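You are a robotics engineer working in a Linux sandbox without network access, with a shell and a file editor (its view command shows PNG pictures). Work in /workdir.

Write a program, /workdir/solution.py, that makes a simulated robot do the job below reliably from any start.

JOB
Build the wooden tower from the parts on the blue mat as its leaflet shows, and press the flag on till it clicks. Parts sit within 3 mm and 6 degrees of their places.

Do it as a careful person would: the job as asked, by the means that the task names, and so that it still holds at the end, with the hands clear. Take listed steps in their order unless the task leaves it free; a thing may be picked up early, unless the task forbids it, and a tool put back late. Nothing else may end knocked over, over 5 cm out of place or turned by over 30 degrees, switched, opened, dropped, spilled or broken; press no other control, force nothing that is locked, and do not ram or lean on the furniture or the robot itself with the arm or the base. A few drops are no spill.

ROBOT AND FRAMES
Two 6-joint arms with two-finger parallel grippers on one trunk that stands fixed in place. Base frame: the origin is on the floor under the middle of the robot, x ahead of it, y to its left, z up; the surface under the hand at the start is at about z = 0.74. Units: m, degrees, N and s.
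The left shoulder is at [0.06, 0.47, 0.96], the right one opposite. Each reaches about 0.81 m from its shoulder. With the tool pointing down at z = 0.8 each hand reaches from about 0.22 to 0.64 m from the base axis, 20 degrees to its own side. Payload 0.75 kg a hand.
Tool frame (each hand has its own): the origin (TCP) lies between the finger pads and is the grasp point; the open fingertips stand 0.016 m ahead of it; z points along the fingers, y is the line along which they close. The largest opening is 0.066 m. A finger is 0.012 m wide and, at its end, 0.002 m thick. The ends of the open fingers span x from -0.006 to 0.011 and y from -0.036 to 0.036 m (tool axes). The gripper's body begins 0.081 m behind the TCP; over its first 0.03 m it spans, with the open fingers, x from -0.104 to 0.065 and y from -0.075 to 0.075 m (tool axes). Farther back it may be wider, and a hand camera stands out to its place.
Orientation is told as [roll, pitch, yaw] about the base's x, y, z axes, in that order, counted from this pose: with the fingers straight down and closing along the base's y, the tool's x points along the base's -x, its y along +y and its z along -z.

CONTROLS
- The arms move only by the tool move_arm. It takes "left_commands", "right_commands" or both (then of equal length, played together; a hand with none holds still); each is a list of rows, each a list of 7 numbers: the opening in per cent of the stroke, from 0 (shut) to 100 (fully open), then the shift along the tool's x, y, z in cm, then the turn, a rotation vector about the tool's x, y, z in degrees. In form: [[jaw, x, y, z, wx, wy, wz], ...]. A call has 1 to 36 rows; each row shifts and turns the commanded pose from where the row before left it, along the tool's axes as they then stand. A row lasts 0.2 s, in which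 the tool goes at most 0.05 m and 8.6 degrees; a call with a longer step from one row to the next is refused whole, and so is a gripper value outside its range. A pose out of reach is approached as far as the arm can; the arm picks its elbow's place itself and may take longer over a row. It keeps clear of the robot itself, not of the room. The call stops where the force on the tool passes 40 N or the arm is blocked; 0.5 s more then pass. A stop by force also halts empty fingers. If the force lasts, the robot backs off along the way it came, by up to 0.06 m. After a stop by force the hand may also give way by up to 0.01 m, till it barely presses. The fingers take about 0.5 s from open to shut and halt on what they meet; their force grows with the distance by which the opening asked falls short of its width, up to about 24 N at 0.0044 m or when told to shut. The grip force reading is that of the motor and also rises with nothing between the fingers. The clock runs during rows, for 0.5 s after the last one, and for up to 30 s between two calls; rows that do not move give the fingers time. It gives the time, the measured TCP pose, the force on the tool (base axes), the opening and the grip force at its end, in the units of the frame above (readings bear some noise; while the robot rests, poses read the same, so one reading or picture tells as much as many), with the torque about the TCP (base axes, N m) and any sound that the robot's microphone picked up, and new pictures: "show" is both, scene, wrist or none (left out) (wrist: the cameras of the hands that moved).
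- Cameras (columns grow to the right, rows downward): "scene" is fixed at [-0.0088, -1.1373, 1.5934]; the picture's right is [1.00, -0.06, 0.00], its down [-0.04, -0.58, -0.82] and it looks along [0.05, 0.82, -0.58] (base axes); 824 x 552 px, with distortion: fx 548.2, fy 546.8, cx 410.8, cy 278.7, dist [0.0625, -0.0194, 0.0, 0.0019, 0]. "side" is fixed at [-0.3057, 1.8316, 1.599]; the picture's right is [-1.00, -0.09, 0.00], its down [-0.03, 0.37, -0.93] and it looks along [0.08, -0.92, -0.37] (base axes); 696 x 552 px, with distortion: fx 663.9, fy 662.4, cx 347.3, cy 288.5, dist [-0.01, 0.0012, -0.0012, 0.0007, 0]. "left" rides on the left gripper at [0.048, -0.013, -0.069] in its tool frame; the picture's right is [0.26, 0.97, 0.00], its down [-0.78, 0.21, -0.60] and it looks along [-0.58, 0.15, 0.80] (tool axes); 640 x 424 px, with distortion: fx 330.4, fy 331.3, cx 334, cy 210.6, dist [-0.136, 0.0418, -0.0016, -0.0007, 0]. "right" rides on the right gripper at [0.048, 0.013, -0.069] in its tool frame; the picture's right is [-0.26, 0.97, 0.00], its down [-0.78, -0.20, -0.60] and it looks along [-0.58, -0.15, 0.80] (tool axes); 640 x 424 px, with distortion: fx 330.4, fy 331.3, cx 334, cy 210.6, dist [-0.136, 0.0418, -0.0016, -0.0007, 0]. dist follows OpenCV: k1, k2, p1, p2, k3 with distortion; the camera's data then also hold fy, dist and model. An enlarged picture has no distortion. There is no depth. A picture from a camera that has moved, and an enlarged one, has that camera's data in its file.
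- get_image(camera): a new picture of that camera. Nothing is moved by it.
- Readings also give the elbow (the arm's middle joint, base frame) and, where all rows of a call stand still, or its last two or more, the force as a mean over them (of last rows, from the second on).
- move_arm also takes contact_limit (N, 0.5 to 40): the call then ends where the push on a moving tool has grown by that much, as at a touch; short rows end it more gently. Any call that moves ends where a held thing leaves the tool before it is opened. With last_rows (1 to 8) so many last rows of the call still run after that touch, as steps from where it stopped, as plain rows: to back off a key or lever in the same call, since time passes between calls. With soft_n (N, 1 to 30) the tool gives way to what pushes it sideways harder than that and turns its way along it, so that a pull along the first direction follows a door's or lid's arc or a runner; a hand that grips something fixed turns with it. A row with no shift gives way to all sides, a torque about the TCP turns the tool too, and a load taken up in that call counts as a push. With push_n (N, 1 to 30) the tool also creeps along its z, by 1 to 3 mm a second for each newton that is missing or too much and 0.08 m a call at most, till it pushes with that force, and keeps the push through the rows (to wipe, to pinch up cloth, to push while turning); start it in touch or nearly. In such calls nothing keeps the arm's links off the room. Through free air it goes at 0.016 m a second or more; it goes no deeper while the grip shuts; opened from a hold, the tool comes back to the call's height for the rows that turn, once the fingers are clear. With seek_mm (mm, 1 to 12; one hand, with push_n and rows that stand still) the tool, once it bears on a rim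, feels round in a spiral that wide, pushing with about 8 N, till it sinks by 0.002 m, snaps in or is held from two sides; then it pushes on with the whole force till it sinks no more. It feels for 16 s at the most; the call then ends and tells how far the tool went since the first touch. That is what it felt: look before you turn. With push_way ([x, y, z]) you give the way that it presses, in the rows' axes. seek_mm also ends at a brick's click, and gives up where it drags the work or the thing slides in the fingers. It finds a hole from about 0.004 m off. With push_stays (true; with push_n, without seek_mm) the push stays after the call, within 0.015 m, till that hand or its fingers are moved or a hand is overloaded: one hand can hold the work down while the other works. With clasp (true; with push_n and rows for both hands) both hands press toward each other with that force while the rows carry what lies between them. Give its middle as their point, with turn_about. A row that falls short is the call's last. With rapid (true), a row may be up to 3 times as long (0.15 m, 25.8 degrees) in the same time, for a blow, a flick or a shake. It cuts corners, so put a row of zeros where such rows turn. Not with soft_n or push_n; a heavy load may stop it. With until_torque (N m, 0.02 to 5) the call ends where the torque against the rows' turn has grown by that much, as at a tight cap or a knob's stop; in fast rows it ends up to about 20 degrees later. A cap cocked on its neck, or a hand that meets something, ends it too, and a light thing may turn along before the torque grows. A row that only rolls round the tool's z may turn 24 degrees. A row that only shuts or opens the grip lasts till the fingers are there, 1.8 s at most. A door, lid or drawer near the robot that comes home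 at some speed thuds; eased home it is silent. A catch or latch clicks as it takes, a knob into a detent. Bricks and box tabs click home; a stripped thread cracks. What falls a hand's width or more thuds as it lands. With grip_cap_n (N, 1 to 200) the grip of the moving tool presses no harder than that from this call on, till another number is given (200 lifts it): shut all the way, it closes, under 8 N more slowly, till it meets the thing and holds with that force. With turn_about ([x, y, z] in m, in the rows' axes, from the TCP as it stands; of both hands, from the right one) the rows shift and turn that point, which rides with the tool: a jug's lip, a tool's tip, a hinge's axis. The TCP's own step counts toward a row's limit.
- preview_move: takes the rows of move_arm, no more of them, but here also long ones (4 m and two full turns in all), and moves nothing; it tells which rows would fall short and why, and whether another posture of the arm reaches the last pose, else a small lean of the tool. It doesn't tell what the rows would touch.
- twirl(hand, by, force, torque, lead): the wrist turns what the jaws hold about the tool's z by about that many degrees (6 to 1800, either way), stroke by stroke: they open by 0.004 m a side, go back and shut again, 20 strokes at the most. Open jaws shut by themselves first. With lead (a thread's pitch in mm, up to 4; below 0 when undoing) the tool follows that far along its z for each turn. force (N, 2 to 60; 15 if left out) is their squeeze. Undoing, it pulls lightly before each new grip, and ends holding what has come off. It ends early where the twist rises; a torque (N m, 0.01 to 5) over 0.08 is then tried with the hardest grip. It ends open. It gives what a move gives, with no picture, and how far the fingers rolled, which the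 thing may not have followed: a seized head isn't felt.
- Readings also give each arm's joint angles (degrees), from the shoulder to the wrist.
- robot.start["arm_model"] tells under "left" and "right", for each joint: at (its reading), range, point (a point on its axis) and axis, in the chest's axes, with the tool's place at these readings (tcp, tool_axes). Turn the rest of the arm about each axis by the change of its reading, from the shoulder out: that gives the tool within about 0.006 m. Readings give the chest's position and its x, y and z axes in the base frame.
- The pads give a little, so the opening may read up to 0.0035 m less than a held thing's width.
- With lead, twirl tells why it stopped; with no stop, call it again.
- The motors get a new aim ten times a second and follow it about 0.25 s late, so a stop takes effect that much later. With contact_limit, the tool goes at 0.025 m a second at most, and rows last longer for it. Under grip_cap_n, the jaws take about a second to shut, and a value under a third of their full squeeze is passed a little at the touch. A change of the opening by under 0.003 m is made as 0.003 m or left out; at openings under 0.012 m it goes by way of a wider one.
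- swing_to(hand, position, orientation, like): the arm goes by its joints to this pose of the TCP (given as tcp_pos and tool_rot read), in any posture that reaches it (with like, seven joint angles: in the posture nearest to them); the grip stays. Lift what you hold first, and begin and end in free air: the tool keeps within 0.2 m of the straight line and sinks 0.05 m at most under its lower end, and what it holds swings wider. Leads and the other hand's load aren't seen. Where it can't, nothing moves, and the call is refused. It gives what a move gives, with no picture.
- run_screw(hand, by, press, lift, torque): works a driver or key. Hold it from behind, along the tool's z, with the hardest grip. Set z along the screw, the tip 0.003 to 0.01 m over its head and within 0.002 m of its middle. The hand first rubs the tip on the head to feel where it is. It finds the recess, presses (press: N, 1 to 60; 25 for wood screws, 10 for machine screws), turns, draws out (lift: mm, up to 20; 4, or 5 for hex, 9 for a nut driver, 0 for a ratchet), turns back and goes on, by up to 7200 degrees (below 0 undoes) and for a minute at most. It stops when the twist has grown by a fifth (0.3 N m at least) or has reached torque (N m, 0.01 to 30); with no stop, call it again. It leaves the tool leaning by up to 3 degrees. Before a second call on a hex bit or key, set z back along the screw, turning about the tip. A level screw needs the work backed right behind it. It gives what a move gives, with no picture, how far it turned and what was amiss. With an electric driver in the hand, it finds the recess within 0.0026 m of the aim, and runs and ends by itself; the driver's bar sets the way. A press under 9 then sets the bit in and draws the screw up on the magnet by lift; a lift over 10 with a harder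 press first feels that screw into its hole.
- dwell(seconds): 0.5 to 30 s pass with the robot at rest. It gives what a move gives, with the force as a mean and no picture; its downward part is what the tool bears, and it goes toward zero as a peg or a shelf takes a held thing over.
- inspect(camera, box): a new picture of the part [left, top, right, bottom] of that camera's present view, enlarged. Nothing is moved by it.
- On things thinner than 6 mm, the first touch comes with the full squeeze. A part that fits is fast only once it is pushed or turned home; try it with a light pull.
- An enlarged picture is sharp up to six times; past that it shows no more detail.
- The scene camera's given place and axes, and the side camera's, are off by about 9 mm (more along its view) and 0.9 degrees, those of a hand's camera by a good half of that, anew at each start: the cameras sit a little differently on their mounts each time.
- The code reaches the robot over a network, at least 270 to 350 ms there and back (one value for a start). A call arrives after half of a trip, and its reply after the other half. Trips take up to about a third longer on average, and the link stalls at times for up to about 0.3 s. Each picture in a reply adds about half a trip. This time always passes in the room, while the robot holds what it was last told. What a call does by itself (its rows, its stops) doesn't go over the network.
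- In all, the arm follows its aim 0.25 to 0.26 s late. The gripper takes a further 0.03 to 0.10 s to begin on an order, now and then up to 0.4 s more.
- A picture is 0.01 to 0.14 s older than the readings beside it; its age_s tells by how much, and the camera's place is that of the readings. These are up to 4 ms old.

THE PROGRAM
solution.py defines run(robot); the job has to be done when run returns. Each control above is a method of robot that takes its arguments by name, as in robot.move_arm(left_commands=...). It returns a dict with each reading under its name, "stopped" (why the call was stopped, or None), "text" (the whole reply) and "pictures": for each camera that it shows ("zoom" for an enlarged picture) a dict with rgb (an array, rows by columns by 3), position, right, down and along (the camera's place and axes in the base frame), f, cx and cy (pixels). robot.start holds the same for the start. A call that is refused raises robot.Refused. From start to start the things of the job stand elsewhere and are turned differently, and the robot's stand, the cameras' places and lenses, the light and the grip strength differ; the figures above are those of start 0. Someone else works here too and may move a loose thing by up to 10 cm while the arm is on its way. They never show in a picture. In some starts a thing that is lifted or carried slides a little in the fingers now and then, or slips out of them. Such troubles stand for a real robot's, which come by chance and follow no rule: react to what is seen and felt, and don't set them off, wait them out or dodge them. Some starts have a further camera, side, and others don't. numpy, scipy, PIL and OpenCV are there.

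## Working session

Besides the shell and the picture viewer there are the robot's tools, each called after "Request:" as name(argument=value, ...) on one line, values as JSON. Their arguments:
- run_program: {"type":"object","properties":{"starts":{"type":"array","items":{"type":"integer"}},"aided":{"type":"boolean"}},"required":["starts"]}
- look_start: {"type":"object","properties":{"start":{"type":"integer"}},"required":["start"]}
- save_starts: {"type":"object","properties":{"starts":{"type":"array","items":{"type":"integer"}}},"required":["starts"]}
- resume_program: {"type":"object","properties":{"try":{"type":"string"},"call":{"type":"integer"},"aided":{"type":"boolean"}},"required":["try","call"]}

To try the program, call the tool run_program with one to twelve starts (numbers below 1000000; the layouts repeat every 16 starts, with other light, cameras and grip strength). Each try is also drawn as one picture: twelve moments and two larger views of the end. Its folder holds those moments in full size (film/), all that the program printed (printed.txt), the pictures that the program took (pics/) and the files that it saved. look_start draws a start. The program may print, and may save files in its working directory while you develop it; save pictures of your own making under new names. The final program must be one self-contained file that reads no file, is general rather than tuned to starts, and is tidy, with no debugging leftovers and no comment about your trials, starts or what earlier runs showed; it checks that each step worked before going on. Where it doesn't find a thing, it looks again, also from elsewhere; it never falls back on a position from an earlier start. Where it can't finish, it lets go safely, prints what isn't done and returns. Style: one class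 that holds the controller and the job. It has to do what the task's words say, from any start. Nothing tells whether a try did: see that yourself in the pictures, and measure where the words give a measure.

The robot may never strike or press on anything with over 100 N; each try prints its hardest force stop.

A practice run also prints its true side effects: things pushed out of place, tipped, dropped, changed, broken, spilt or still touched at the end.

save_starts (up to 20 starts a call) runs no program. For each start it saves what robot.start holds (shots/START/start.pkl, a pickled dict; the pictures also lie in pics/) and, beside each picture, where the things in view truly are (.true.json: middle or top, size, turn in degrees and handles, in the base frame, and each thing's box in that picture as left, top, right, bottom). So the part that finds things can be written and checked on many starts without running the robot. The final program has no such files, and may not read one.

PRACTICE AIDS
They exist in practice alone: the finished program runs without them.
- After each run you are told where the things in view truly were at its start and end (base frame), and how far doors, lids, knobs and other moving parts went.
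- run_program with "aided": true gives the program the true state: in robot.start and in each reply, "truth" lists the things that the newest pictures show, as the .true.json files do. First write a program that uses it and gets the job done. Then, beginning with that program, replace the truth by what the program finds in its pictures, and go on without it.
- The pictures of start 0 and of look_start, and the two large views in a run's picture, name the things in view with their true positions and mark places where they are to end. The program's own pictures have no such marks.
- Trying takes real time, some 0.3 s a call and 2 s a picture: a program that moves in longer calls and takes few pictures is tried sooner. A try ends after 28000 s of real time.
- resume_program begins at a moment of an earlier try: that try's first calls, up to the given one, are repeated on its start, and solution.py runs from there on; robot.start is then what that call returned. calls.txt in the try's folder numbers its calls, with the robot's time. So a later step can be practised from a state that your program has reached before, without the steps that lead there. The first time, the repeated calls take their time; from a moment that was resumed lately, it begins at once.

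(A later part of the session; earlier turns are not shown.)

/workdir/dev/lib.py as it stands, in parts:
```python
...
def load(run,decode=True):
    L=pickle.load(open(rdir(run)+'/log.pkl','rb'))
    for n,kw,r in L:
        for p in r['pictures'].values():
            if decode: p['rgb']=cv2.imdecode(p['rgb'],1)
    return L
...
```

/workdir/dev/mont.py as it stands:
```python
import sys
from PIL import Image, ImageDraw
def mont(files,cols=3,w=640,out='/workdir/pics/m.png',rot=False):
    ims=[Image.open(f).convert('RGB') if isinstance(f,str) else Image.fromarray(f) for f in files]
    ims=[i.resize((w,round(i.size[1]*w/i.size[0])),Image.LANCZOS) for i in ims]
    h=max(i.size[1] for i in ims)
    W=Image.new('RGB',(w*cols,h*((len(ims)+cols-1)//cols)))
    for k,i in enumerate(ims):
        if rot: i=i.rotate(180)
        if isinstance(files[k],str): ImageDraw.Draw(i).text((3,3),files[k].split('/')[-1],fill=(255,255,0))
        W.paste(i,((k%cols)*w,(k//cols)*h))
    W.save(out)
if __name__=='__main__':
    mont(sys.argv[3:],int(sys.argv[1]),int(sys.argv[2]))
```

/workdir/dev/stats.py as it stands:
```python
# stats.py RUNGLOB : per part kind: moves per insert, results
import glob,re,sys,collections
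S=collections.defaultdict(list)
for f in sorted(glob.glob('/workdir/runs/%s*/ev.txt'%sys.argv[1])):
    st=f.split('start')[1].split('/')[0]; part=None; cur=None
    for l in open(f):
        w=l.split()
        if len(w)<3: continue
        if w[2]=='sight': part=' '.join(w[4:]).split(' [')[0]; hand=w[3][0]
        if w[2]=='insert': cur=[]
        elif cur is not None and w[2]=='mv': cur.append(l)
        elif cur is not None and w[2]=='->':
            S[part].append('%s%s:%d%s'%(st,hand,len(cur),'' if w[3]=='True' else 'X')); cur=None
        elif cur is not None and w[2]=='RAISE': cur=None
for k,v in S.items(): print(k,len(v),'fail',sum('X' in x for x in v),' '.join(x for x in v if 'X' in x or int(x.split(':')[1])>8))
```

```bash
cd /workdir; cat src/i_job.py src/z_run.py; cat dev/hook.py dev/mk.sh dev/smoke.py dev/world.py
```

```text
    # ------------------------------------------------------------ handling a part

    def pick(self, plan):
        """Closes the fingers on a part."""
        arm, part, grasp, planned = plan.arm, plan.part, plan.grasp, plan.part.pose
        arm.jaw = plan.opening
        self.travel(arm, part.pose @ grasp @ pose(-STAND_OFF * Z))
        for _ in range(3):
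            before = part.pose = settled(part.pose)
            self.check(arm, part, [3, 3, 2, 0.012, 0.012, 0.05])
            if (abs(offset(planned, part.pose)) > [12, 12, 12, 0.2, 0.2, 0.2]).any():
                raise RuntimeError(f"the {part.name} has moved")
            if (abs(offset(before, part.pose, apply(grasp, PAD[None])[0])) < [3, 3, 3, 0.06, 0.06, 0.06]).all():
                break
            self.stroke(arm, part.pose @ grasp @ pose(-STAND_OFF * Z))
        part.failures += 1
        self.stroke(arm, part.pose @ grasp @ pose(-12 * Z))
        self.settle(arm, part.pose @ grasp, PAD, [1.3, 1.3, 1.3])
        arm.in_hand = inv(self.tool(arm)) @ part.pose
        self.grip(arm, 0)
        if not plan.width - 4 < arm.opening < plan.opening - 5:
            self.grip(arm, plan.opening)
            raise RuntimeError(f"the fingers have missed the {part.name}")
        arm.held, part.pose, self.clicked = part, part.pose if part is self.base else None, False
        part.failures -= 1

    def let_go(self, arm):
        arm.held.pose, arm.held = self.tool(arm) @ arm.in_hand, None
        self.grip(arm, arm.opening + 11)
        self.stroke(arm, self.tool(arm) @ pose(-STAND_OFF * Z), free=False)

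    def release(self, arm):
        """Lets go, and looks at how the part has come to rest."""
        part = arm.held
        self.let_go(arm)
        self.check(arm, part, [2, 2, 2, 0.03, 0.03, 0.03])

    def set_down(self, arm, goal):
        """Puts the held part on the table."""
        self.travel(arm, pose(25 * Z) @ goal @ inv(arm.in_hand))
        self.check_held(arm)
        self.stroke(arm, pose(10 * Z) @ goal @ inv(arm.in_hand))
        self.stroke(arm, pose(-2 * Z) @ goal @ inv(arm.in_hand), 4, free=False)
        self.release(arm)

    def slide_base(self):
        """Pinches the base's rim and slides it to the site. Where no pinch gets it there, it stays."""
        plan = self.plan([self.base], [self.site], GRASPS["base"])
        if np.isinf(plan.effort):
            self.site = self.base.pose
            return
        self.pick(plan)
        height = (self.tool(plan.arm) @ plan.arm.in_hand)[2, 3] - TABLE + 1
        self.stroke(plan.arm, pose(height * Z) @ self.site @ inv(plan.arm.in_hand), 6, free=False)
        self.release(plan.arm)

    def find_hole(self, arm):
        """Shows the dome's underside to the other hand's camera, to learn how its square hole is turned."""
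        other = next(other for other in self.arms.values() if other is not arm)
        side, shape = np.sign(SHOULDER[other.hand][1]), arm.held.shape
        spot = np.array([self.base.pose[0, 3] + 110, 0, TABLE + 370])
        swing, roll, twist = grid(np.arange(-30, 31, 15) * DEG, np.arange(60, 101, 10) * DEG, np.arange(0, 360, 15) * DEG).T
        tools = pose(spot) @ spin(Z, swing) @ spin(X, side * roll) @ spin(Z, twist) @ inv(arm.in_hand)
        merit = joint_room(self.joints(arm, tools)).clip(None, 15 * DEG) + 0.3 * roll.clip(None, 90 * DEG) - 0.1 * abs(swing)
        self.travel(arm, tools[merit.argmax()])
        dome = self.tool(arm) @ arm.in_hand
        swing, pitch, twist = grid(np.arange(-45, 46, 15) * DEG, np.arange(40, 101, 10) * DEG, np.arange(0, 360, 15) * DEG).T
        tools = (pose(dome[:3, 3]) @ spin(Z, swing) @ spin(X, -side * pitch) @ spin(Z, twist) @ POINTING_DOWN
                 @ pose(-apply(other.mount, 200 * unit(np.array([[0, -0.3, 1]])))[0]))
        merit = joint_room(self.joints(other, tools)).clip(None, 15 * DEG) + unit(dome[:3, 3] - (tools @ other.mount)[:, :3, 3]) @ dome[:3, 2]
        other.jaw = FULL_OPENING
        self.travel(other, tools[merit.argmax()], alone=False)
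        view = self.zoom(other, apply(dome, shape.corners), 22)
        fingers = fingers_at(self.tool(arm), arm.opening)
        found = search(view, shape, dome, [6, 6, 6, 0.02, 0.02, 0.02], attached=[(s, inv(dome) @ t) for s, t in fingers])
        cover = [(s, found.pose @ inv(dome) @ t) for s, t in fingers]
        fits = [fit(view, shape, found.pose @ spin(Z, yaw), [1, 1, 1, 0.1, 0.1, 0.1], (4, 3, 2, 1.4, 1, 1), cover=cover)
                for yaw in np.arange(-45, 45, 15) * DEG]
        hole = max(fits, key=lambda f: f.score)
        self.park(other)
        if hole.score < 0.5:
            raise RuntimeError("the dome's hole does not show")
        arm.in_hand = arm.in_hand @ spin(Z, heading(inv(dome) @ hole.pose))

    def vantage(self, arm, hover, support):
        """A pose near the hover from which the camera sees past the held part onto its support."""
        shifts = np.r_[[0 * Z], [spin(Z, turn)[:3, 0] * reach for reach in (25, 50, 90) for turn in np.arange(0, 360, 45) * DEG]]
        tools, heights, merits = pose(shifts) @ hover, height_map(self.bodies(), TABLE, 7), []
        for tool, shift in zip(tools, shifts):
            way = pose(np.outer((0.35, 0.7, 1), shift)) @ hover
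            clear = joint_room(self.joints(arm, tool)) > 2 * DEG and intrusion(heights, apply(way, self.carried(arm))).max() < 0
            cover = fingers_at(tool, arm.opening) + [(arm.held.shape, tool @ arm.in_hand)]
            seen = len(edge_points(moved(arm.lens, tool), support, cover).points) if clear or not shift.any() else 0
            merits.append(np.log(seen + 0.1) - np.linalg.norm(shift) / 80)
        return tools[np.argmax(merits)]

    def sight(self, arm, step, seat):
        """Looks at the held part and its support in one picture. Returns the pose that the part is to have."""
        seats = [(part.shape, part.seat) for part in self.built()]
        below = [(part.shape, part.seat) for part in self.built() if part.name == step.below] or [(self.base.shape, np.eye(4))]
        support = [(shape, self.base.pose @ at) for shape, at in below]
        self.travel(arm, self.vantage(arm, self.base.pose @ pose((step.depth + 20) * Z) @ seat @ inv(arm.in_hand), support))
        held = (arm.held.shape, self.tool(arm) @ arm.in_hand)
        view = self.zoom(arm, np.concatenate([apply(at, shape.corners) for shape, at in support + [held]]), 10)
        if not self.check_held(arm, view):
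            raise RuntimeError(f"the {arm.held.name} is not as it was in the fingers")
        cover = [(arm.held.shape, self.tool(arm) @ arm.in_hand)] + [(part.shape, part.pose) for part in self.loose()]
        tower = search(view, self.base.shape, self.base.pose, [3, 3, 2, 0.004, 0.004, 0.015], cover, seats)
        (shape, first), guess = below[0], tower.pose @ below[0][1]
        cover += [(s, tower.pose @ at) for s, at in [(self.base.shape, np.eye(4))] + seats if s is not shape]
        found = search(view, shape, guess, [1.2, 1.2, 0.5, 0.005, 0.005, 0.02], cover, [(s, inv(first) @ at) for s, at in below[1:]])
        if min(tower.score, found.score) < 0.5:
            self.lose(self.base, None)
            raise RuntimeError("the tower is not where it was")
        self.base.pose = level(tower.pose)
        goal = self.base.pose @ seat
        goal[:3, 3] = (found.pose @ inv(first) @ seat)[:3, 3]
        return goal

    def press(self, arm, goal):
        """Presses the held flag straight down, harder and harder, till it clicks."""
        for force in range(8, 64, 4):
            if self.clicked or force > 8 and self.reading[arm.hand + "_wrist_force"][2] > 33:
                break
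            slope = jacobian(arm.hand, arm.q)
            miss = offset(self.tool(arm), goal @ inv(arm.in_hand)) * [1, 1, 0, 1, 1, 1]
            torque = slope.T @ np.r_[-force * Z, np.cross((goal - self.tool(arm))[:3, 3], -force * Z)]
            self.send(arm, [arm.q + sag(arm.hand, arm.q) + arm.bias + np.linalg.solve(slope, miss) + torque / STIFFNESS] * 3)
        self.follow(arm, [arm.q], free=False)

    def insert(self, arm, goal, depth):
        """Lowers the held part into its seat, circling where it meets the rim. Tells whether it went in."""
        def tool(x=0, y=0, z=0):
            return goal @ pose([x, y, z]) @ inv(arm.in_hand)

        def height():
            return (inv(goal) @ self.tool(arm) @ arm.in_hand)[2, 3]

        self.stroke(arm, tool(z=depth + 20), 15)
        self.stroke(arm, tool(z=depth + 11))
        self.settle(arm, tool(z=depth + 4), arm.in_hand[:3, 3], [0.7, 0.7, 2.5])
        self.stroke(arm, tool(z=depth - 3.5), 3.8, free=False)
        for radius in (1.2, 1.6, 2, 0):
            if height() < depth - 1.8:
                self.stroke(arm, tool(z=-3), 3, free=False)
            if height() < depth / 2 or not radius:
                return height() < depth / 2
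            turns, levels = np.arange(16) * np.pi / 4, height() - np.linspace(0.5, 2.5, 16)
            helix = [tool(radius * np.cos(turn), radius * np.sin(turn), z) for turn, z in zip(turns, levels)]
            self.follow(arm, self.joints(arm, np.array(helix + [tool(z=levels[-1] - 1)])), free=False)

    def seat(self, arm, step, seats):
        """Puts the held part into the handiest of the seats, and sees that it sits there."""
        part = arm.held
        costs = self.effort(self.room(part), self.base.pose @ seats @ inv(arm.in_hand), np.full(len(seats), arm.opening + 10))
        arm.seat = seats[costs[HANDS.index(arm.hand)].argmin()]
        for _ in range(4):
            goal = self.sight(arm, step, arm.seat)
            home = self.insert(arm, goal, step.depth)
            if home and part.name == "flag":
                self.press(arm, goal)
            if self.clicked:
                return
            if home and part.name != "flag" and self.check_held(arm) and sits(self.tool(arm) @ arm.in_hand, goal, step.depth):
                self.release(arm)
                if not sits(part.pose, goal, step.depth):
                    raise RuntimeError(f"the {part.name} has not stayed in its seat")
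                part.pose, part.seat = None, arm.seat
                return
            self.stroke(arm, pose((step.depth + 12) * Z) @ self.tool(arm), 5, free=False)
        raise RuntimeError(f"the {part.name} does not go in")

    # ------------------------------------------------------------ the job

    def put_aside(self, arm):
        """Frees the hand after a setback."""
        part = arm.held
        if arm.opening < 3:
            arm.held = None
            self.lose(part, self.tool(arm))
        elif self.clicked:
            self.let_go(arm)
            part.pose, part.seat = None, arm.seat
        elif part is self.base:
            self.release(arm)
        else:
            part.failures += 1
            stops = np.array(self.stops(part, self.tool(arm) @ arm.in_hand))
            costs = self.effort(self.room(part), stops @ inv(arm.in_hand), np.full(len(stops), arm.opening + 10))
            self.set_down(arm, stops[varied(costs, part)[HANDS.index(arm.hand)].argmin()])

    def bring_base_near(self):
        """Takes one part out of the base's way or, with none left there, slides the base."""
        swept, in_the_way = self.corridor(self.site)
        if in_the_way:
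            plan = self.plan_carry(in_the_way[:1], self.stops(in_the_way[0], in_the_way[0].pose, swept))
            self.pick(plan)
            self.set_down(plan.arm, plan.goal)
        else:
            self.slide_base()

    def build_on(self):
        """Carries a part of the leaflet's first unfinished step to its seat, or to a stop on the way."""
        step = next(step for step in LEAFLET if any(part.name == step.name for part in self.loose()))
        taken = [part.seat[:3, 3] for part in self.built()]
        turns = SHAPES[step.name].alike if len(step.seats) > 1 else QUARTER_TURNS
        seats = np.concatenate([seat @ turns for seat in step.seats if not any(np.allclose(seat[:3, 3], at) for at in taken)])
        plan = self.plan_carry([part for part in self.loose() if part.name == step.name], self.base.pose @ seats)
        self.pick(plan)
        if not plan.last:
            return self.set_down(plan.arm, plan.goal)
        if step.name == "dome":
            self.find_hole(plan.arm)
        self.seat(plan.arm, step, seats)

    def advance(self):
        """Does the one thing that is due next."""
        for arm in self.arms.values():
            if arm.held:
                return self.put_aside(arm)
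        if self.base.doubtful:
            return self.find_base()
        if self.missing():
            return self.find_missing()
        if self.site is None:
            self.site = self.choose_site()
        if len(self.built()) < 8 and (abs(offset(self.base.pose, self.site)) > [15, 15, 15, 0.15, 0.15, 0.15]).any():
            return self.bring_base_near()
        self.build_on()

    def back_off(self):
        """Gets the working hand out of any touch."""
        for arm in self.arms.values():
            if not arm.parked and arm.held is not self.base and not self.clicked:
                if arm.held and arm.opening < 3:
                    self.lose(arm.held, self.tool(arm))
                    arm.held = None
                self.stroke(arm, pose(15 * Z) @ self.tool(arm) if arm.held else self.tool(arm) @ pose(-20 * Z), free=False)

    def prepare(self):
        for arm in self.arms.values():
            self.anchor(arm)
            arm.parked = False
        self.calibrate()
        self.survey([(370, 135), (370, 355), (590, 355), (590, 135)], 450, -0.25, False, 0.7, whole=True)
        self.find_missing()
        self.map_mat()

    def build(self):
        setbacks = 0
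        while len(self.built()) < len(self.parts):
            try:
                self.advance()
            except RuntimeError as setback:
                print("Setback:", setback)
                setbacks += 1
                if setbacks > 10:
                    raise
                self.back_off()


    def clear_hands(self):
        """Sets down what is still held, and parks both arms."""
        for arm in self.arms.values():
            for action in (self.put_aside, self.let_go, self.park):
                try:
                    if arm.held or action == self.park and not arm.parked:
                        action(arm)
                except (RuntimeError, LookupError, self.robot.Refused) as trouble:
                    print(f"While clearing the {arm.hand} hand:", trouble)

    def work(self):
        """Does the job. Where it cannot be finished, lets go safely and tells what is left."""
        try:
            self.prepare()
            self.build()
        except (RuntimeError, LookupError, self.robot.Refused) as trouble:
            print("Stopped:", trouble)
        self.clear_hands()
        left = [part.name for part in self.parts if part.seat is None]
        print("Not in the tower: " + ", ".join(left) if left else "The tower is built and the flag has clicked home.")


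def run(robot):
    TowerBuilder(robot).work()

import pickle, time, io, zlib, base64, traceback
np.set_printoptions(precision=2,suppress=True,linewidth=200)
U=np.array([1,1,1,1/DEG,1/DEG,1/DEG])
ALLSH={**SHAPES,'f-1':FINGERS[-1],'f1':FINGERS[1]}; SHID={id(v):k for k,v in ALLSH.items()}
class Pk(pickle.Pickler):
    def persistent_id(s,o): return SHID.get(id(o))
class Upk(pickle.Unpickler):
    def persistent_load(s,k): return ALLSH[k]
def dumps(o): f=io.BytesIO(); Pk(f).dump(o); return f.getvalue()
def loads(b): return Upk(io.BytesIO(b)).load()
class Recorder:
    def __init__(s,robot,first=0): s.r=robot; s.start=robot.start; s.Refused=robot.Refused; s.log=[('start',{},s.slim(robot.start))]; s.t0=time.time(); s.first=first; s.time=0
    def slim(s,r):
        r=dict(r); r['pictures']={k:{**p,'rgb':cv2.imencode('.png',np.ascontiguousarray(p['rgb']))[1]} for k,p in (r.get('pictures') or {}).items()}; return r
    def __getattr__(s,name):
        def call(**kw):
            r=getattr(s.r,name)(**kw); s.log.append((name,kw,s.slim(r))); s.time=r.get('time',s.time)
            snd=[l for l in r['text'].split('\n') if any(w in l for w in('click','sound','thud','crack','heard'))]
            if snd or r['stopped']: ev('!!',snd,r['stopped'])
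            return r
        return call
    def n(s): return len(s.log)-1+s.first
MOVES=[]; FITS=[]; CHECK=[]; EV=[]; CTX=[]; REC=[None]
def ev(*a): EV.append('%d %.0fs %s%s'%(REC[0].n(),REC[0].time,' '*len(CTX),' '.join(map(str,a))))
def brief(a):
    if isinstance(a,Record):
        if hasattr(a,'grasp'): t=a.part.pose@a.grasp if a.part.pose is not None else a.grasp; return '%s %s at %s tilt %.0f effort %.1f%s'%(a.arm.hand,a.part.name,t[:2,3].round(),np.degrees(np.arccos(-t[2,2].clip(-1,1))),a.effort,'' if a.last else ' ->stop')
        return getattr(a,'name',None) or getattr(a,'hand','')
    if isinstance(a,np.ndarray) and a.shape==(4,4): return '%s y%.1f'%(a[:3,3].round(1),heading(a)/DEG)
    return a if isinstance(a,(bool,np.bool_,int,float,str)) else ''
def wrap(name,loud=True):
    f=getattr(TowerBuilder,name)
    def g(s,*a,**k):
        if loud: ev(name,*[brief(x) for x in a])
        CTX.append(name)
        try: r=f(s,*a,**k)
        except Exception as e:
            if not hasattr(e,'told'): ev('RAISE',repr(e)); e.told=1
            raise
        finally: CTX.pop()
        if loud and r is not None and name not in QUIET_RESULT: ev(' ->',brief(r))
        return r
    setattr(TowerBuilder,name,g)
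QUIET_RESULT=('first_sight',)
for _n in 'calibrate find_missing find_base pick release set_down slide_base find_hole sight press insert seat put_aside back_off review audit'.split():
    if hasattr(TowerBuilder,_n): wrap(_n)
for _n in 'identify check check_held'.split(): wrap(_n,False)
DEPTH=[0]
def wrapfit(f):
    def g(view,shape,guess,spread,*a,**k):
        DEPTH[0]+=1
        try: r=f(view,shape,guess,spread,*a,**k)
        finally: DEPTH[0]-=1
        if not DEPTH[0] and CTX and not (CTX[-1]=='identify' and f.__name__=='fit') and CTX[-1]!='calibrate':
            FITS.append(Record(i=REC[0].n(),ctx=CTX[-1],kind=f.__name__,shape=shape,guess=guess,spread=spread,a=a,k=k,r=r,view=Record(**{**vars(view),'rgb':None,'filtered':{}})))
            if CTX[-1]!='identify': ev('#%d'%(len(FITS)-1),CTX[-1],f.__name__,SHID[id(shape)],'sc %.2f seen %.2f'%(r.score,r.seen),(offset(guess,r.pose,shape.centre)*U).round(1))
        return r
    return g
search,fit=wrapfit(search),wrapfit(fit)
_follow=TowerBuilder.follow
def follow_(s,arm,path,*a,**k):
    q0=arm.q; ok=_follow(s,arm,path,*a,**k); MOVES.append((arm.hand,q0,np.array(path),arm.aim.copy(),arm.q.copy(),REC[0].n()))
    if CTX and CTX[-1] in('insert','pick','set_down','release','slide_base'):
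        ev('  mv miss',(offset(forward(arm.hand,path[-1]+arm.error),s.tool(arm),PAD)*U).round(1),'F',s.reading[arm.hand+'_wrist_force'],'w %.1f'%arm.opening)
    return ok
TowerBuilder.follow=follow_
_advance=TowerBuilder.advance
def state(s):
    d={k:v for k,v in vars(s).items() if k not in('robot','reading')}; return zlib.compress(dumps(d),1)
def advance_(s):
    for a in s.arms.values(): a.lens.rgb=None
    CHECK.append((REC[0].n(),state(s))); ev('CHECKPOINT %d built %d'%(len(CHECK)-1,len(s.built()))); return _advance(s)
TowerBuilder.advance=advance_
RESUME=None
def main(robot): TowerBuilder(robot).work()
def run(robot):
    rec=REC[0]=Recorder(robot)
    if RESUME:
        rec.first,st,pics=pickle.loads(base64.b64decode(RESUME)); rec.start={**robot.start,'pictures':pics}
        def prepare(s): vars(s).update(loads(zlib.decompress(st)))
        TowerBuilder.prepare=prepare
        _note=TowerBuilder.note
        TowerBuilder.note=lambda s,r: _note(s,r) if 'left_tcp_pos' in r else None
    try: main(rec)
    except Exception: ev(traceback.format_exc()); print(traceback.format_exc()[-600:])
    finally:
        pickle.dump(rec.log,open('log.pkl','wb')); open('dbg.pkl','wb').write(dumps(dict(moves=MOVES,fits=FITS,check=CHECK,first=rec.first))); open('ev.txt','w').write('\n'.join(EV)+'\n')
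        print('real %.0f s, %d calls'%(time.time()-rec.t0,len(rec.log)))
#!/bin/bash
# usage: mk.sh (final) | mk.sh dbg | mk.sh dbg extra.py... 
cd /workdir
if [ -z "$1" ]; then cat src/[a-z]_*.py > solution.py; else shift; cat src/[a-z]_*.py dev/hook.py "$@" > solution.py; fi
python3 -c "import ast;ast.parse(open('solution.py').read())" && wc -l solution.py
# smoke.py RUN CHECKPOINT: mock robot, vision stubbed; catches coding errors only
exec(open('/workdir/dev/lib.py').read())
R=Run(sys.argv[1]); b0=R.builder(int(sys.argv[2])); L0=R.L[0][2]
for p in L0['pictures'].values(): p['rgb']=cv2.imdecode(p['rgb'],1)
class Mock:
    class Refused(Exception): pass
    start=L0; n=0
    def __init__(s): s.T={h:forward(h,a.aim) for h,a in b0.arms.items()}; s.w={h:66. for h in HANDS}
    def reading(s):
        r=dict(stopped=None,text='',pictures={})
        for h in HANDS:
            q=backward(h,s.T[h]); q=q-sag(h,q)-b.arms[h].bias; t=forward(h,q)
            r.update({h+'_tcp_pos':t[:3,3]/1e3,h+'_tool_rot':Rotation.from_matrix((t@POINTING_DOWN)[:3,:3]).as_euler('xyz',degrees=True),h+'_joint angles':np.insert(q*JOINT_SIGN[h]/DEG,2,0),h+'_width':s.w[h]/1e3,h+'_wrist_force':[0,0,0]})
        return r
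    def move_arm(s,**k):
        s.n+=1
        for h in HANDS:
            for row in k.get(h+'_commands',[]):
                assert np.linalg.norm(row[1:4])<5 and np.linalg.norm(row[4:])<8.6 and 0<=row[0]<=100
                s.T[h]=s.T[h]@pose(np.array(row[1:4])*10,np.array(row[4:])*DEG); s.w[h]=row[0]*.661 if row[0] else W[0]
        r=s.reading()
        if sys._getframe(2).f_code.co_name=='press': r['heard']='snap'
        return r
    def inspect(s,camera,box): return {'pictures':{'zoom':{k:v for k,v in L0['pictures'][camera].items() if k!='dist'}}}
    def get_image(s,camera): return {'pictures':L0['pictures']}
def search(view,shape,guess,*a,**k): return Record(pose=guess,score=.8,seen=.8)
fit=search; W=[0]; _pick=TowerBuilder.pick
def pick(s,p): W[0]=p.width; print(p.part.name,end=', ',flush=True); _pick(s,p)
TowerBuilder.pick=pick; TowerBuilder.prepare=lambda s:0
m=Mock(); b=TowerBuilder(m); old={id(p):p for p in b0.parts}
for k,v in vars(b0).items():
    if k!='robot' and k not in('parts','arms','base'): setattr(b,k,v)
for x,y in zip([b.base,*b.parts,*b.arms.values()],[b0.base,*b0.parts,*b0.arms.values()]): vars(x).update(vars(y))
for a in b.arms.values(): a.friction*=0
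b.work(); print(m.n)
exec(open('/workdir/dev/lib.py').read())
def world(s):
    d=sorted(glob.glob('/workdir/runs/01[89]_start%d'%s))[0]; base,arms,parts,blue,DBG=pickle.load(open(d+'/world.pkl','rb'))
    b=TowerBuilder(Dummy(load(d)[:1])); b.base.pose=base; b.blue=np.unpackbits(blue).reshape(800,1400)>0
    for h,a in b.arms.items(): vars(a).update(vars(arms[h])); a.lens=make_view(b.robot.start['pictures'][h],a.mount)
    for p,(n,t,sc) in zip(b.parts,parts): p.pose=t
    extra={3:[(360,120,44)],4:[(754,269,-132)],12:[(579,417,28),(424,-140,0)],8:[(255,-130,20)],10:[(663,-137,14)]}
    for p,(x,y,a) in zip(b.missing(),extra.get(s,[])): p.pose=pose([x,y,TABLE],a*DEG*Z)@RESTS[p.name][1 if p.name=='flag' else 0]
    b.map_mat(); return b
```

View /workdir/start0/pics/000_scene.png

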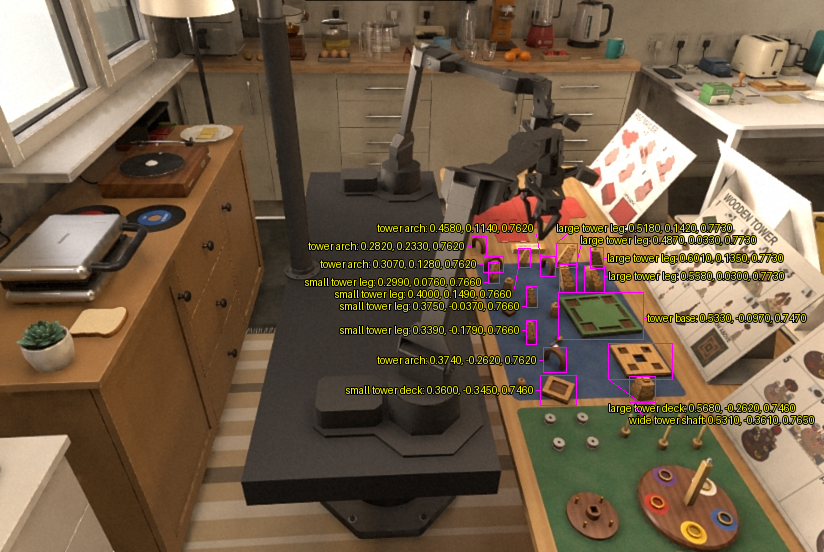

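```bash
cd /workdir; python3 - <<'E'
import pickle
s=pickle.load(open('shots/0/start.pkl','rb'))
m=s['arm_model']['right']
print([(j['range']) for j in m['joints']] if 'joints' in m else m)
E
python3 dev/moved.py runs/021_start* 2>&1 | cut -c1-170 | head -70; grep -h "!!" runs/021_*/ev.txt | grep -v snap | cut -c1-200 | head -30
```

```text
{'at': [52.6, 19.87, 0.0, 72.14, 0.1, 89.26, 52.31], 'range': [[-175.0, 175.0], [-104.0, 70.0], [0.0, 0.0], [2.0, 178.0], [-175.0, 175.0], [-105.0, 126.0], [-175.0, 175.0]], 'point': [[0.06, -0.47, -0.048], [0.06, -0.47, 0.0], [0.06, -0.47, 0.0], [0.1559, -0.3445, 0.2619], [0.2773, -0.1857, 0.2549], [0.338, -0.1063, 0.2514], [0.3365, -0.108, 0.1467]], 'axis': [[0.0, 0.0, 1.0], [-0.7945, 0.6073, 0.0], [0.0, 0.0, 0.0], [-0.7945, 0.6073, 0.0], [0.6069, 0.794, -0.035], [-0.7944, 0.6074, 0.0017], [-0.0148, -0.0165, -0.9998]], 'slides': [False, False, False, False, False, False, False], 'tcp': [0.3351, -0.1096, 0.0517], 'tool_axes': [[-0.9999, -0.0042, 0.0141], [-0.0044, 0.9999, -0.0164], [-0.014, -0.0165, -0.9998]]}
== runs/021_start17
140 base [559. -19. 747.] y-164 t0 -> [473. -14. 747.] y-174 t0 hand 93
141 base [473. -14. 747.] y-174 t0 -> [376.  -3. 747.] y179 t0 hand 93
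151 large leg [497. 248. 773.] y-177 t1 -> [562. 304. 756.] y-110 t80 hand 164
151 arch [653. 314. 762.] y77 t0 -> [689. 319. 746.] y70 t90 hand 252
151 arch [653. 314. 762.] y77 t0 -> [678. 300. 753.] y-91 t68 hand 234
== runs/021_start19
125 large leg [566. -39. 773.] y-57 t0 -> [637. -12. 756.] y-96 t80 hand 154
208 base [ 484. -170.  747.] y-92 t0 -> [372.  -9. 747.] y-92 t0 hand 79
239 large leg [608.  57. 773.] y-4 t0 -> [482.  22. 851.] y-131 t41 hand 26
== runs/021_start20
150 base [550.  45. 747.] y-90 t0 -> [368.  48. 748.] y-88 t0 hand 94
== runs/021_start21
157 base [545. -47. 747.] y-94 t0 -> [379.  14. 747.] y-93 t0 hand 96
205 large leg [634. 155. 773.] y4 t0 -> [484.  72. 884.] y-130 t32 hand 25
237 base [380.  13. 747.] y-93 t0 -> [382.  10. 747.] y-93 t0 hand 76
237 large leg [338.  59. 781.] y87 t0 -> [340.  56. 781.] y87 t0 hand 116
237 large leg [426.  55. 781.] y-2 t0 -> [428.  52. 781.] y-2 t0 hand 88
237 large leg [334. -29. 781.] y177 t0 -> [336. -32. 781.] y177 t0 hand 79
337 large leg [426. -38. 781.] y-93 t0 -> [426. -36. 782.] y-93 t5 hand 70
337 large leg [337. -34. 781.] y178 t0 -> [334. -68. 773.] y174 t90 hand 66
339 large leg [426. -36. 782.] y-93 t5 -> [426. -38. 781.] y-93 t0 hand 72
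581 large leg [334. -69. 771.] y174 t95 -> [326. -78. 761.] y-179 t138 hand 50
584 large leg [328. -77. 763.] y-173 t140 -> [314. -74. 762.] y177 t142 hand 48
585 large leg [314. -74. 762.] y177 t142 -> [312. -77. 761.] y171 t139 hand 48
605 base [384.   9. 747.] y-93 t0 -> [388.  17. 747.] y-93 t0 hand 120
605 large leg [426. -37. 781.] y-94 t0 -> [430. -29. 781.] y-94 t0 hand 101
605 large leg [342.  56. 781.] y87 t0 -> [347.  63. 781.] y87 t0 hand 155
605 large leg [431.  51. 781.] y-3 t0 -> [435.  59. 781.] y-3 t0 hand 173
605 large leg [314. -74. 761.] y176 t140 -> [323. -65. 762.] y177 t142 hand 43
605 arch [444.   6. 769.] y-93 t0 -> [448.  14. 769.] y-93 t0 hand 144
605 arch [387.  69. 769.] y177 t0 -> [392.  77. 769.] y177 t0 hand 174
605 arch [324.  12. 769.] y-92 t0 -> [328.  20. 769.] y-92 t0 hand 115
605 large deck [385.  10. 814.] y-93 t0 -> [389.  17. 814.] y-93 t0 hand 120
605 small leg [362.  36. 841.] y87 t0 -> [366.  43. 841.] y87 t0 hand 148
605 small leg [408. -15. 841.] y-93 t0 -> [412.  -8. 841.] y-93 t0 hand 120
605 small leg [359. -12. 841.] y177 t0 -> [364.  -5. 841.] y177 t0 hand 106
605 small leg [410.  33. 841.] y-3 t0 -> [414.  40. 841.] y-3 t0 hand 158
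605 small deck [385.  11. 867.] y87 t0 -> [390.  18. 867.] y87 t0 hand 145
605 wide shaft [385.  11. 893.] y-93 t0 -> [390.  18. 893.] y-93 t0 hand 161
606 large leg [323. -65. 762.] y177 t142 -> [316. -69. 762.] y138 t128 hand 47
== runs/021_start22
== runs/021_start24
117 arch [427.  87. 762.] y109 t1 -> [415. -10. 845.] y24 t44 hand 28
118 arch [415. -10. 845.] y24 t44 -> [ 343. -132.  843.] y-155 t44 hand 31
149 base [517. -91. 747.] y-94 t0 -> [419.  16. 747.] y-92 t0 hand 88
173 large leg [583. 120. 773.] y5 t0 -> [572.  29. 773.] y13 t0 hand 148
266 large leg [463. -29. 781.] y-91 t0 -> [463. -26. 782.] y-91 t6 hand 63
314 large leg [377.  66. 782.] y89 t4 -> [379.  63. 781.] y89 t2 hand 66
== runs/021_start27
158 base [546. -53. 747.] y93 t0 -> [622. -96. 747.] y92 t0 hand 146
170 base [622. -96. 747.] y92 t0 -> [504. -45. 747.] y89 t0 hand 89
171 base [504. -45. 747.] y89 t0 -> [380.  12. 747.] y88 t0 hand 89
592 wide shaft [382.  10. 893.] y-93 t0 -> [383.  11. 894.] y-92 t4 hand 107
593 wide shaft [383.  11. 894.] y-92 t4 -> [383.  10. 893.] y-93 t0 hand 119
== runs/021_start29
153 base [565.  -6. 747.] y-84 t0 -> [388.  19. 747.] y-91 t0 hand 94
333 large deck [ 589. -232.  746.] y8 t0 -> [ 571. -233.  746.] y-4 t0 hand 120
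373 small leg [321. 242. 766.] y100 t1 -> [360. 133. 885.] y-31 t26 hand 18
== runs/021_start30
152 base [587. -16. 747.] y-87 t0 -> [484. -13. 747.] y-90 t0 hand 94
153 base [484. -13. 747.] y-90 t0 -> [372.  -3. 747.] y-91 t0 hand 96
301 large leg [327. -49. 781.] y179 t0 -> [327. -51. 782.] y179 t4 hand 63
346 large deck [ 619. -196.  746.] y173 t0 -> [ 676. -195.  746.] y169 t0 hand 92
== runs/021_start31
148 base [549. -47. 747.] y-86 t0 -> [376.  -6. 747.] y-92 t0 hand 92
232 large leg [656.  79. 773.] y-2 t0 -> [665.  42. 756.] y-18 t80 hand 58
151 419s   !! [] stopped in row 8 (left hand): the held thing left the tool; the commanded pose is now the measured one
578 1420s   !! [] stopped in row 5 (right hand): the force on the tool passed its limit at 40 N (the readings are from after the stop); the commanded pose is now the measured one
605 1454s   !! ['heard: thud, thud, thud'] None
737 1861s  !! [] stopped in row 1 (right hand): the force on the tool passed its limit at 59 N (the readings are from after the stop); the commanded pose is now the measured one
333 803s   !! [] stopped in row 9 (right hand): the held thing left the tool; the commanded pose is now the measured one
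575 1384s   !! ['heard: thud'] stopped in row 8 (right hand): the held thing left the tool; the commanded pose is now the measured one
```

```bash
cd /workdir; python3 dev/stats.py 021 2>&1 | tail -30 | cut -c1-200; cat dev/lib.py
```

```text
large leg 33 fail 2 19l:10 20l:9 21l:9 21l:11X 21l:9 24l:9 29l:10 29l:9 30l:10 31l:11X
arch 30 fail 4 24r:12 24r:9X 24r:8X 24l:12X 24r:10 27l:12 29l:10 30r:9 30l:10X
large deck 5 fail 0 29r:9 30r:9
small leg 26 fail 6 21r:9 24r:10 27l:9X 29l:9 29r:10X 29r:7X 29r:11X 29r:7X 29r:7X 29r:9 30l:9
small deck 5 fail 0 21r:9 29r:9 30r:10
wide shaft 5 fail 0 
middle shaft 7 fail 2 29r:11X 29r:11X 30r:10
narrow shaft 5 fail 0 27r:9
cabin 7 fail 2 29r:10X 29r:10X 29r:10
dome 7 fail 0 24r:9 27r:9 27r:9 27r:9 27r:9 29l:9
flag 3 fail 0 29r:10
import sys,glob,pickle,json,time,os,io,zlib,base64
sys.path.insert(0,'/workdir/dev')
_all='/tmp/all%d.py'%os.getpid() if os.environ.get('PAR') else '/tmp/all.py'
open(_all,'w').write(''.join(open(_f).read() for _f in sorted(glob.glob('/workdir/src/[a-z]_*.py')))); exec(compile(open(_all).read(),_all,'exec'))
from mont import mont
np.set_printoptions(precision=2,suppress=True,linewidth=200)
U=np.array([1,1,1,1/DEG,1/DEG,1/DEG])
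ALLSH={**SHAPES,'f-1':FINGERS[-1],'f1':FINGERS[1]}; SHID={id(v):k for k,v in ALLSH.items()}
class Upk(pickle.Unpickler):
    def persistent_load(s,k): return ALLSH[k]
def loads(b): return Upk(io.BytesIO(b)).load()
def draw(v,bodies,img=None,k=1,cover=(),col=None):
    img=cv2.resize(v.rgb,None,fx=k,fy=k,interpolation=cv2.INTER_CUBIC).clip(0,255).astype('u1') if img is None else img
    e=edge_points(v,list(bodies),list(cover))
    for p,a,K in zip((e.pixels+.5)*k-.5,e.normal,e.printed):
        t=np.array([a[1],-a[0]])*1.5
        cv2.line(img,tuple(((p-t)*16).astype(int)),tuple(((p+t)*16).astype(int)),col or [(0,255,255),(255,0,0)][int(K)],1,cv2.LINE_AA,4)
    return img
def campose(p):
    T=np.eye(4); T[:3,:3]=Rotation.from_matrix(np.c_[p['right'],p['down'],p['along']]).as_matrix(); T[:3,3]=np.array(p['position'])*1000; return T
def rdir(run):
    run=str(run)
    if os.path.isdir(run): return run
    n,_,s=run.partition('.'); return sorted(glob.glob('/workdir/runs/%03d_*%s'%(int(n),'start'+s if s else '')))[0]
def load(run,decode=True):
    L=pickle.load(open(rdir(run)+'/log.pkl','rb'))
    for n,kw,r in L:
        for p in r['pictures'].values():
            if decode: p['rgb']=cv2.imdecode(p['rgb'],1)
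    return L
class Dummy:
    class Refused(Exception): pass
    def __init__(s,L): s.start=L[0][2]
class Run:
    def __init__(s,run):
        s.dir=rdir(run); s.L=load(run,False); vars(s).update(loads(open(s.dir+'/dbg.pkl','rb').read()))
    def call(s,i): return s.L[i-s.first]
    def pic(s,i):
        p=dict(list(s.call(i)[2]['pictures'].values())[0]); p['rgb']=cv2.imdecode(p['rgb'],1); return p
    def view(s,k):
        f=s.fits[k]; v=Record(**vars(f.view)); v.filtered={}; v.rgb=make_view(s.pic(f.i),np.eye(4)).rgb; return v
    def parts(s,k):
        f=s.fits[k]; names=['cover','attached','tries'] if f.kind=='search' else ['widths','start','cover','attached']
        kw={**dict(zip(names,f.a)),**f.k}; return f,kw
    def show(s,k,z=1,at=None):
        f,kw=s.parts(k); v=s.view(k); at=f.r.pose if at is None else at
        im=draw(v,[(f.shape,at)]+[(sh,at@t) for sh,t in kw.get('attached',())],k=z,cover=v.cover+list(kw.get('cover',())))
        cv2.putText(im,'#%d c%d %s %.2f'%(k,f.i,f.ctx,f.r.score),(5,20),0,.6,(255,255,0),2); return im
    def builder(s,k):
        b=TowerBuilder.__new__(TowerBuilder); vars(b).update(loads(zlib.decompress(s.check[k][1]))); b.robot=Dummy(s.L); return b
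def shots(L):
    out=[]; last=None
    for i,(n,kw,r) in enumerate(L):
        if 'left_tcp_pos' in r: last=r
        if n in('get_image','inspect') and kw['camera'] in HANDS:
            h=kw['camera']; out.append(Record(i=i,hand=h,q=read_joints(last,h),opening=last[h+'_width']*1000,pic=list(r['pictures'].values())[0],r=last))
    return out
class Halt(Exception): pass
class Replay:
    class Refused(Exception): pass
    def __init__(s,L,stop=10**9): s.L=L; s.start=L[0][2]; s.i=0; s.stop=stop
    def __getattr__(s,name):
        def call(**kw):
            s.i+=1
            if s.i>=s.stop: raise Halt
            assert s.L[s.i][0]==name,(s.i,name,s.L[s.i][0]); return s.L[s.i][2]
        return call
def calibrated(run):
    L=load(run); b=TowerBuilder(Replay(L))
    for a in b.arms.values(): b.anchor(a); a.parked=False
    b.calibrate(); return b,L
def scatter(x,y,c=None,xl=None,yl=None,title='',W=440,H=330,size=None):
    x,y=np.asarray(x,float),np.asarray(y,float); xl=xl or (x.min(),x.max()); yl=yl or (y.min(),y.max()); im=np.full((H,W,3),255,'u1')
    f=lambda a,b:(int((a-xl[0])/(xl[1]-xl[0])*(W-1)),int((yl[1]-b)/(yl[1]-yl[0])*(H-1)))
    def ticks(l):
        s=10**np.floor(np.log10((l[1]-l[0])/3)); s*=[1,2,5][int(((l[1]-l[0])/s>8))+int((l[1]-l[0])/s>16)]; return np.arange(np.ceil(l[0]/s),l[1]/s)*s
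    for t in ticks(xl): cv2.line(im,f(t,yl[0]),f(t,yl[1]),(215,)*3); cv2.putText(im,'%g'%round(t,3),(f(t,0)[0],H-4),0,.35,(0,0,0))
    for t in ticks(yl): cv2.line(im,f(xl[0],t),f(xl[1],t),(215,)*3); cv2.putText(im,'%g'%round(t,3),(2,f(0,t)[1]),0,.35,(0,0,0))
    for k,(a,b) in enumerate(zip(x,y)): cv2.circle(im,f(a,b),2 if size is None else int(size[k]),[(0,0,220),(220,0,0),(0,150,0),(0,0,0)][int(c[k]) if c is not None else 0],-1)
    cv2.putText(im,title,(40,14),0,.45,(0,0,0)); return im
```

```bash
cd /workdir; for d in runs/021_*; do echo "== $d"; grep RAISE $d/ev.txt | cut -c1-130 | head -8; done; grep -h "sight search" runs/02[01]_*/ev.txt | awk '{k=$6" "$7; if($7=="sc"){k=$6; s=$8; v=$10} else {s=$9; v=$11}; n[k]++; S[k]=S[k]" "s"/"v} END{for(k in n) if (k!="base") print k, n[k], substr(S[k],1,150)}'; grep -n -A14 "pick" runs/021_start20/ev.txt | tail -5 | cut -c1-160; tail -12 runs/021_start20/ev.txt | cut -c1-160
```

```text
== runs/021_start17
151 419s   RAISE RuntimeError('stopped in row 8 (left hand): the held thing left the tool; the commanded pose is now the measured 
239 870s  RAISE LookupError('a large leg is nowhere to be seen')
== runs/021_start19
279 705s   RAISE RuntimeError('the large leg is not where it was')
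== runs/021_start20
== runs/021_start21
357 876s   RAISE RuntimeError('the tower is not where it was')
576 1414s   RAISE RuntimeError('the tower is not where it was')
578 1420s   RAISE RuntimeError('stopped in row 5 (right hand): the force on the tool passed its limit at 40 N (the readings are fr
587 1440s     RAISE RuntimeError('the dome is not where it was')
606 1498s  RAISE RuntimeError('the fingers have missed the dome')
609 1503s   RAISE RuntimeError('the dome is not where it was')
624 1540s  RAISE RuntimeError('the fingers have missed the dome')
636 1568s  RAISE RuntimeError('the fingers have missed the dome')
== runs/021_start22
154 617s  RAISE LookupError('a large leg is nowhere to be seen')
== runs/021_start24
190 493s   RAISE RuntimeError('the large leg is not where it was')
283 725s  RAISE RuntimeError('the arch has not stayed in its seat')
327 837s  RAISE RuntimeError('the arch has not stayed in its seat')
== runs/021_start27
159 407s    RAISE RuntimeError('the base is not where it was')
608 1461s  RAISE RuntimeError('the dome does not go in')
629 1518s  RAISE RuntimeError("the dome's hole does not show")
655 1594s   RAISE RuntimeError('the tower is not where it was')
686 1702s   RAISE RuntimeError('the tower is not where it was')
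715 1794s   RAISE RuntimeError('the tower is not where it was')
737 1861s  RAISE RuntimeError('stopped in row 1 (right hand): the force on the tool passed its limit at 59 N (the readings are fro
741 1872s   RAISE RuntimeError('the dome is not where it was')
== runs/021_start29
125 321s   RAISE RuntimeError('the middle shaft is not where it was')
333 803s   RAISE RuntimeError('stopped in row 9 (right hand): the held thing left the tool; the commanded pose is now the measured
484 1170s  RAISE RuntimeError('the small leg does not go in')
575 1384s   RAISE RuntimeError('stopped in row 8 (right hand): the held thing left the tool; the commanded pose is now the measure
== runs/021_start30
347 797s   RAISE RuntimeError('the large deck is not where it was')
572 1304s  RAISE RuntimeError("the dome's hole does not show")
== runs/021_start31
233 561s  RAISE RuntimeError('the fingers have missed the large leg')
236 569s   RAISE RuntimeError('the large leg is not where it was')
narrow shaft 7  0.80/0.97 0.81/0.96 0.75/0.97 0.79/0.97 0.80/0.97 0.75/0.77 0.79/0.96
wide shaft 7  0.76/0.96 0.78/0.92 0.75/0.95 0.73/0.72 0.72/0.76 0.72/0.82 0.76/0.76
large leg 6  0.41/0.26 0.71/0.17 0.69/0.22 0.71/0.26 0.72/0.29 0.77/0.35
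cabin 11  0.00/0.00 0.79/0.95 0.78/0.95 0.80/0.83 0.80/0.91 0.65/0.95 0.14/0.95 0.16/0.81 0.34/0.71 0.81/0.77 0.79/0.95
small deck 5  0.80/0.39 0.79/0.40 0.78/0.36 0.81/0.34 0.80/0.37
small leg 5  0.79/0.52 0.69/0.57 0.67/0.31 0.76/0.52 0.74/0.47
dome 3  0.68/0.93 0.77/0.93 0.74/0.95
middle shaft 5  0.78/0.79 0.82/0.97 0.75/0.97 0.82/0.97 0.77/0.96
large deck 26  0.77/0.30 0.80/0.27 0.83/0.19 0.72/0.22 0.74/0.29 0.80/0.37 0.77/0.30 0.71/0.29 0.72/0.34 0.72/0.32 0.76/0.28 0.75/0.20 0.70/0.25 0.81/0.29 0.78/0.34
232-283 636s   #145 sight search base sc 0.84 seen 0.14 [-0.   0.3 -0.1  0.1  0.1  0.2]
233-283 636s   -> [431.6  42.2 748.3] y-89.4
234-283 636s  insert left [431.6  42.2 748.3] y-89.4 6
235-284 640s     mv miss [ 0.   0.1  0.6  0.  -0.  -0.2] F [-10.4, 11.8, 1.4] w 11.2
236-285 641s     mv miss [ 0.8 -0.4  0.4  0.1 -0.   0.2] F [0.1, 1.4, 2.5] w 11.2
284 640s     mv miss [ 0.   0.1  0.6  0.  -0.  -0.2] F [-10.4, 11.8, 1.4] w 11.2
285 641s     mv miss [ 0.8 -0.4  0.4  0.1 -0.   0.2] F [0.1, 1.4, 2.5] w 11.2
286 642s     mv miss [ 0.2  0.1 -0.  -0.1 -0.2 -0. ] F [1.8, -0.9, 3.8] w 11.2
287 644s     mv miss [ 0.6 -0.5  1.5 -0.1 -0.1 -0. ] F [-10.1, 12.0, 2.3] w 11.2
288 646s     mv miss [ 0.5  0.2  2.1  0.1 -0.  -0. ] F [1.4, -0.7, 7.3] w 11.2
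288 646s   -> True
289 646s   #146 check_held search arch sc 0.80 seen 0.54 [ 0.1 -0.  -0.8 -0.8  0.3 -0.4]
289 646s   #147 check_held search arch sc 0.81 seen 0.54 [-0.1  0.  -0.8 -1.   1.1 -0.5]
289 646s  release left
291 650s     mv miss [-0.1 -0.4  0.9  0.1  0.1 -0. ] F [0.6, -0.2, -5.3] w 22.2
292 650s    #148 check search arch sc 0.82 seen 0.83 [-0.2 -0.2  0.4 -0.4 -0.7  0. ]
292 650s CHECKPOINT 10 built 7
```

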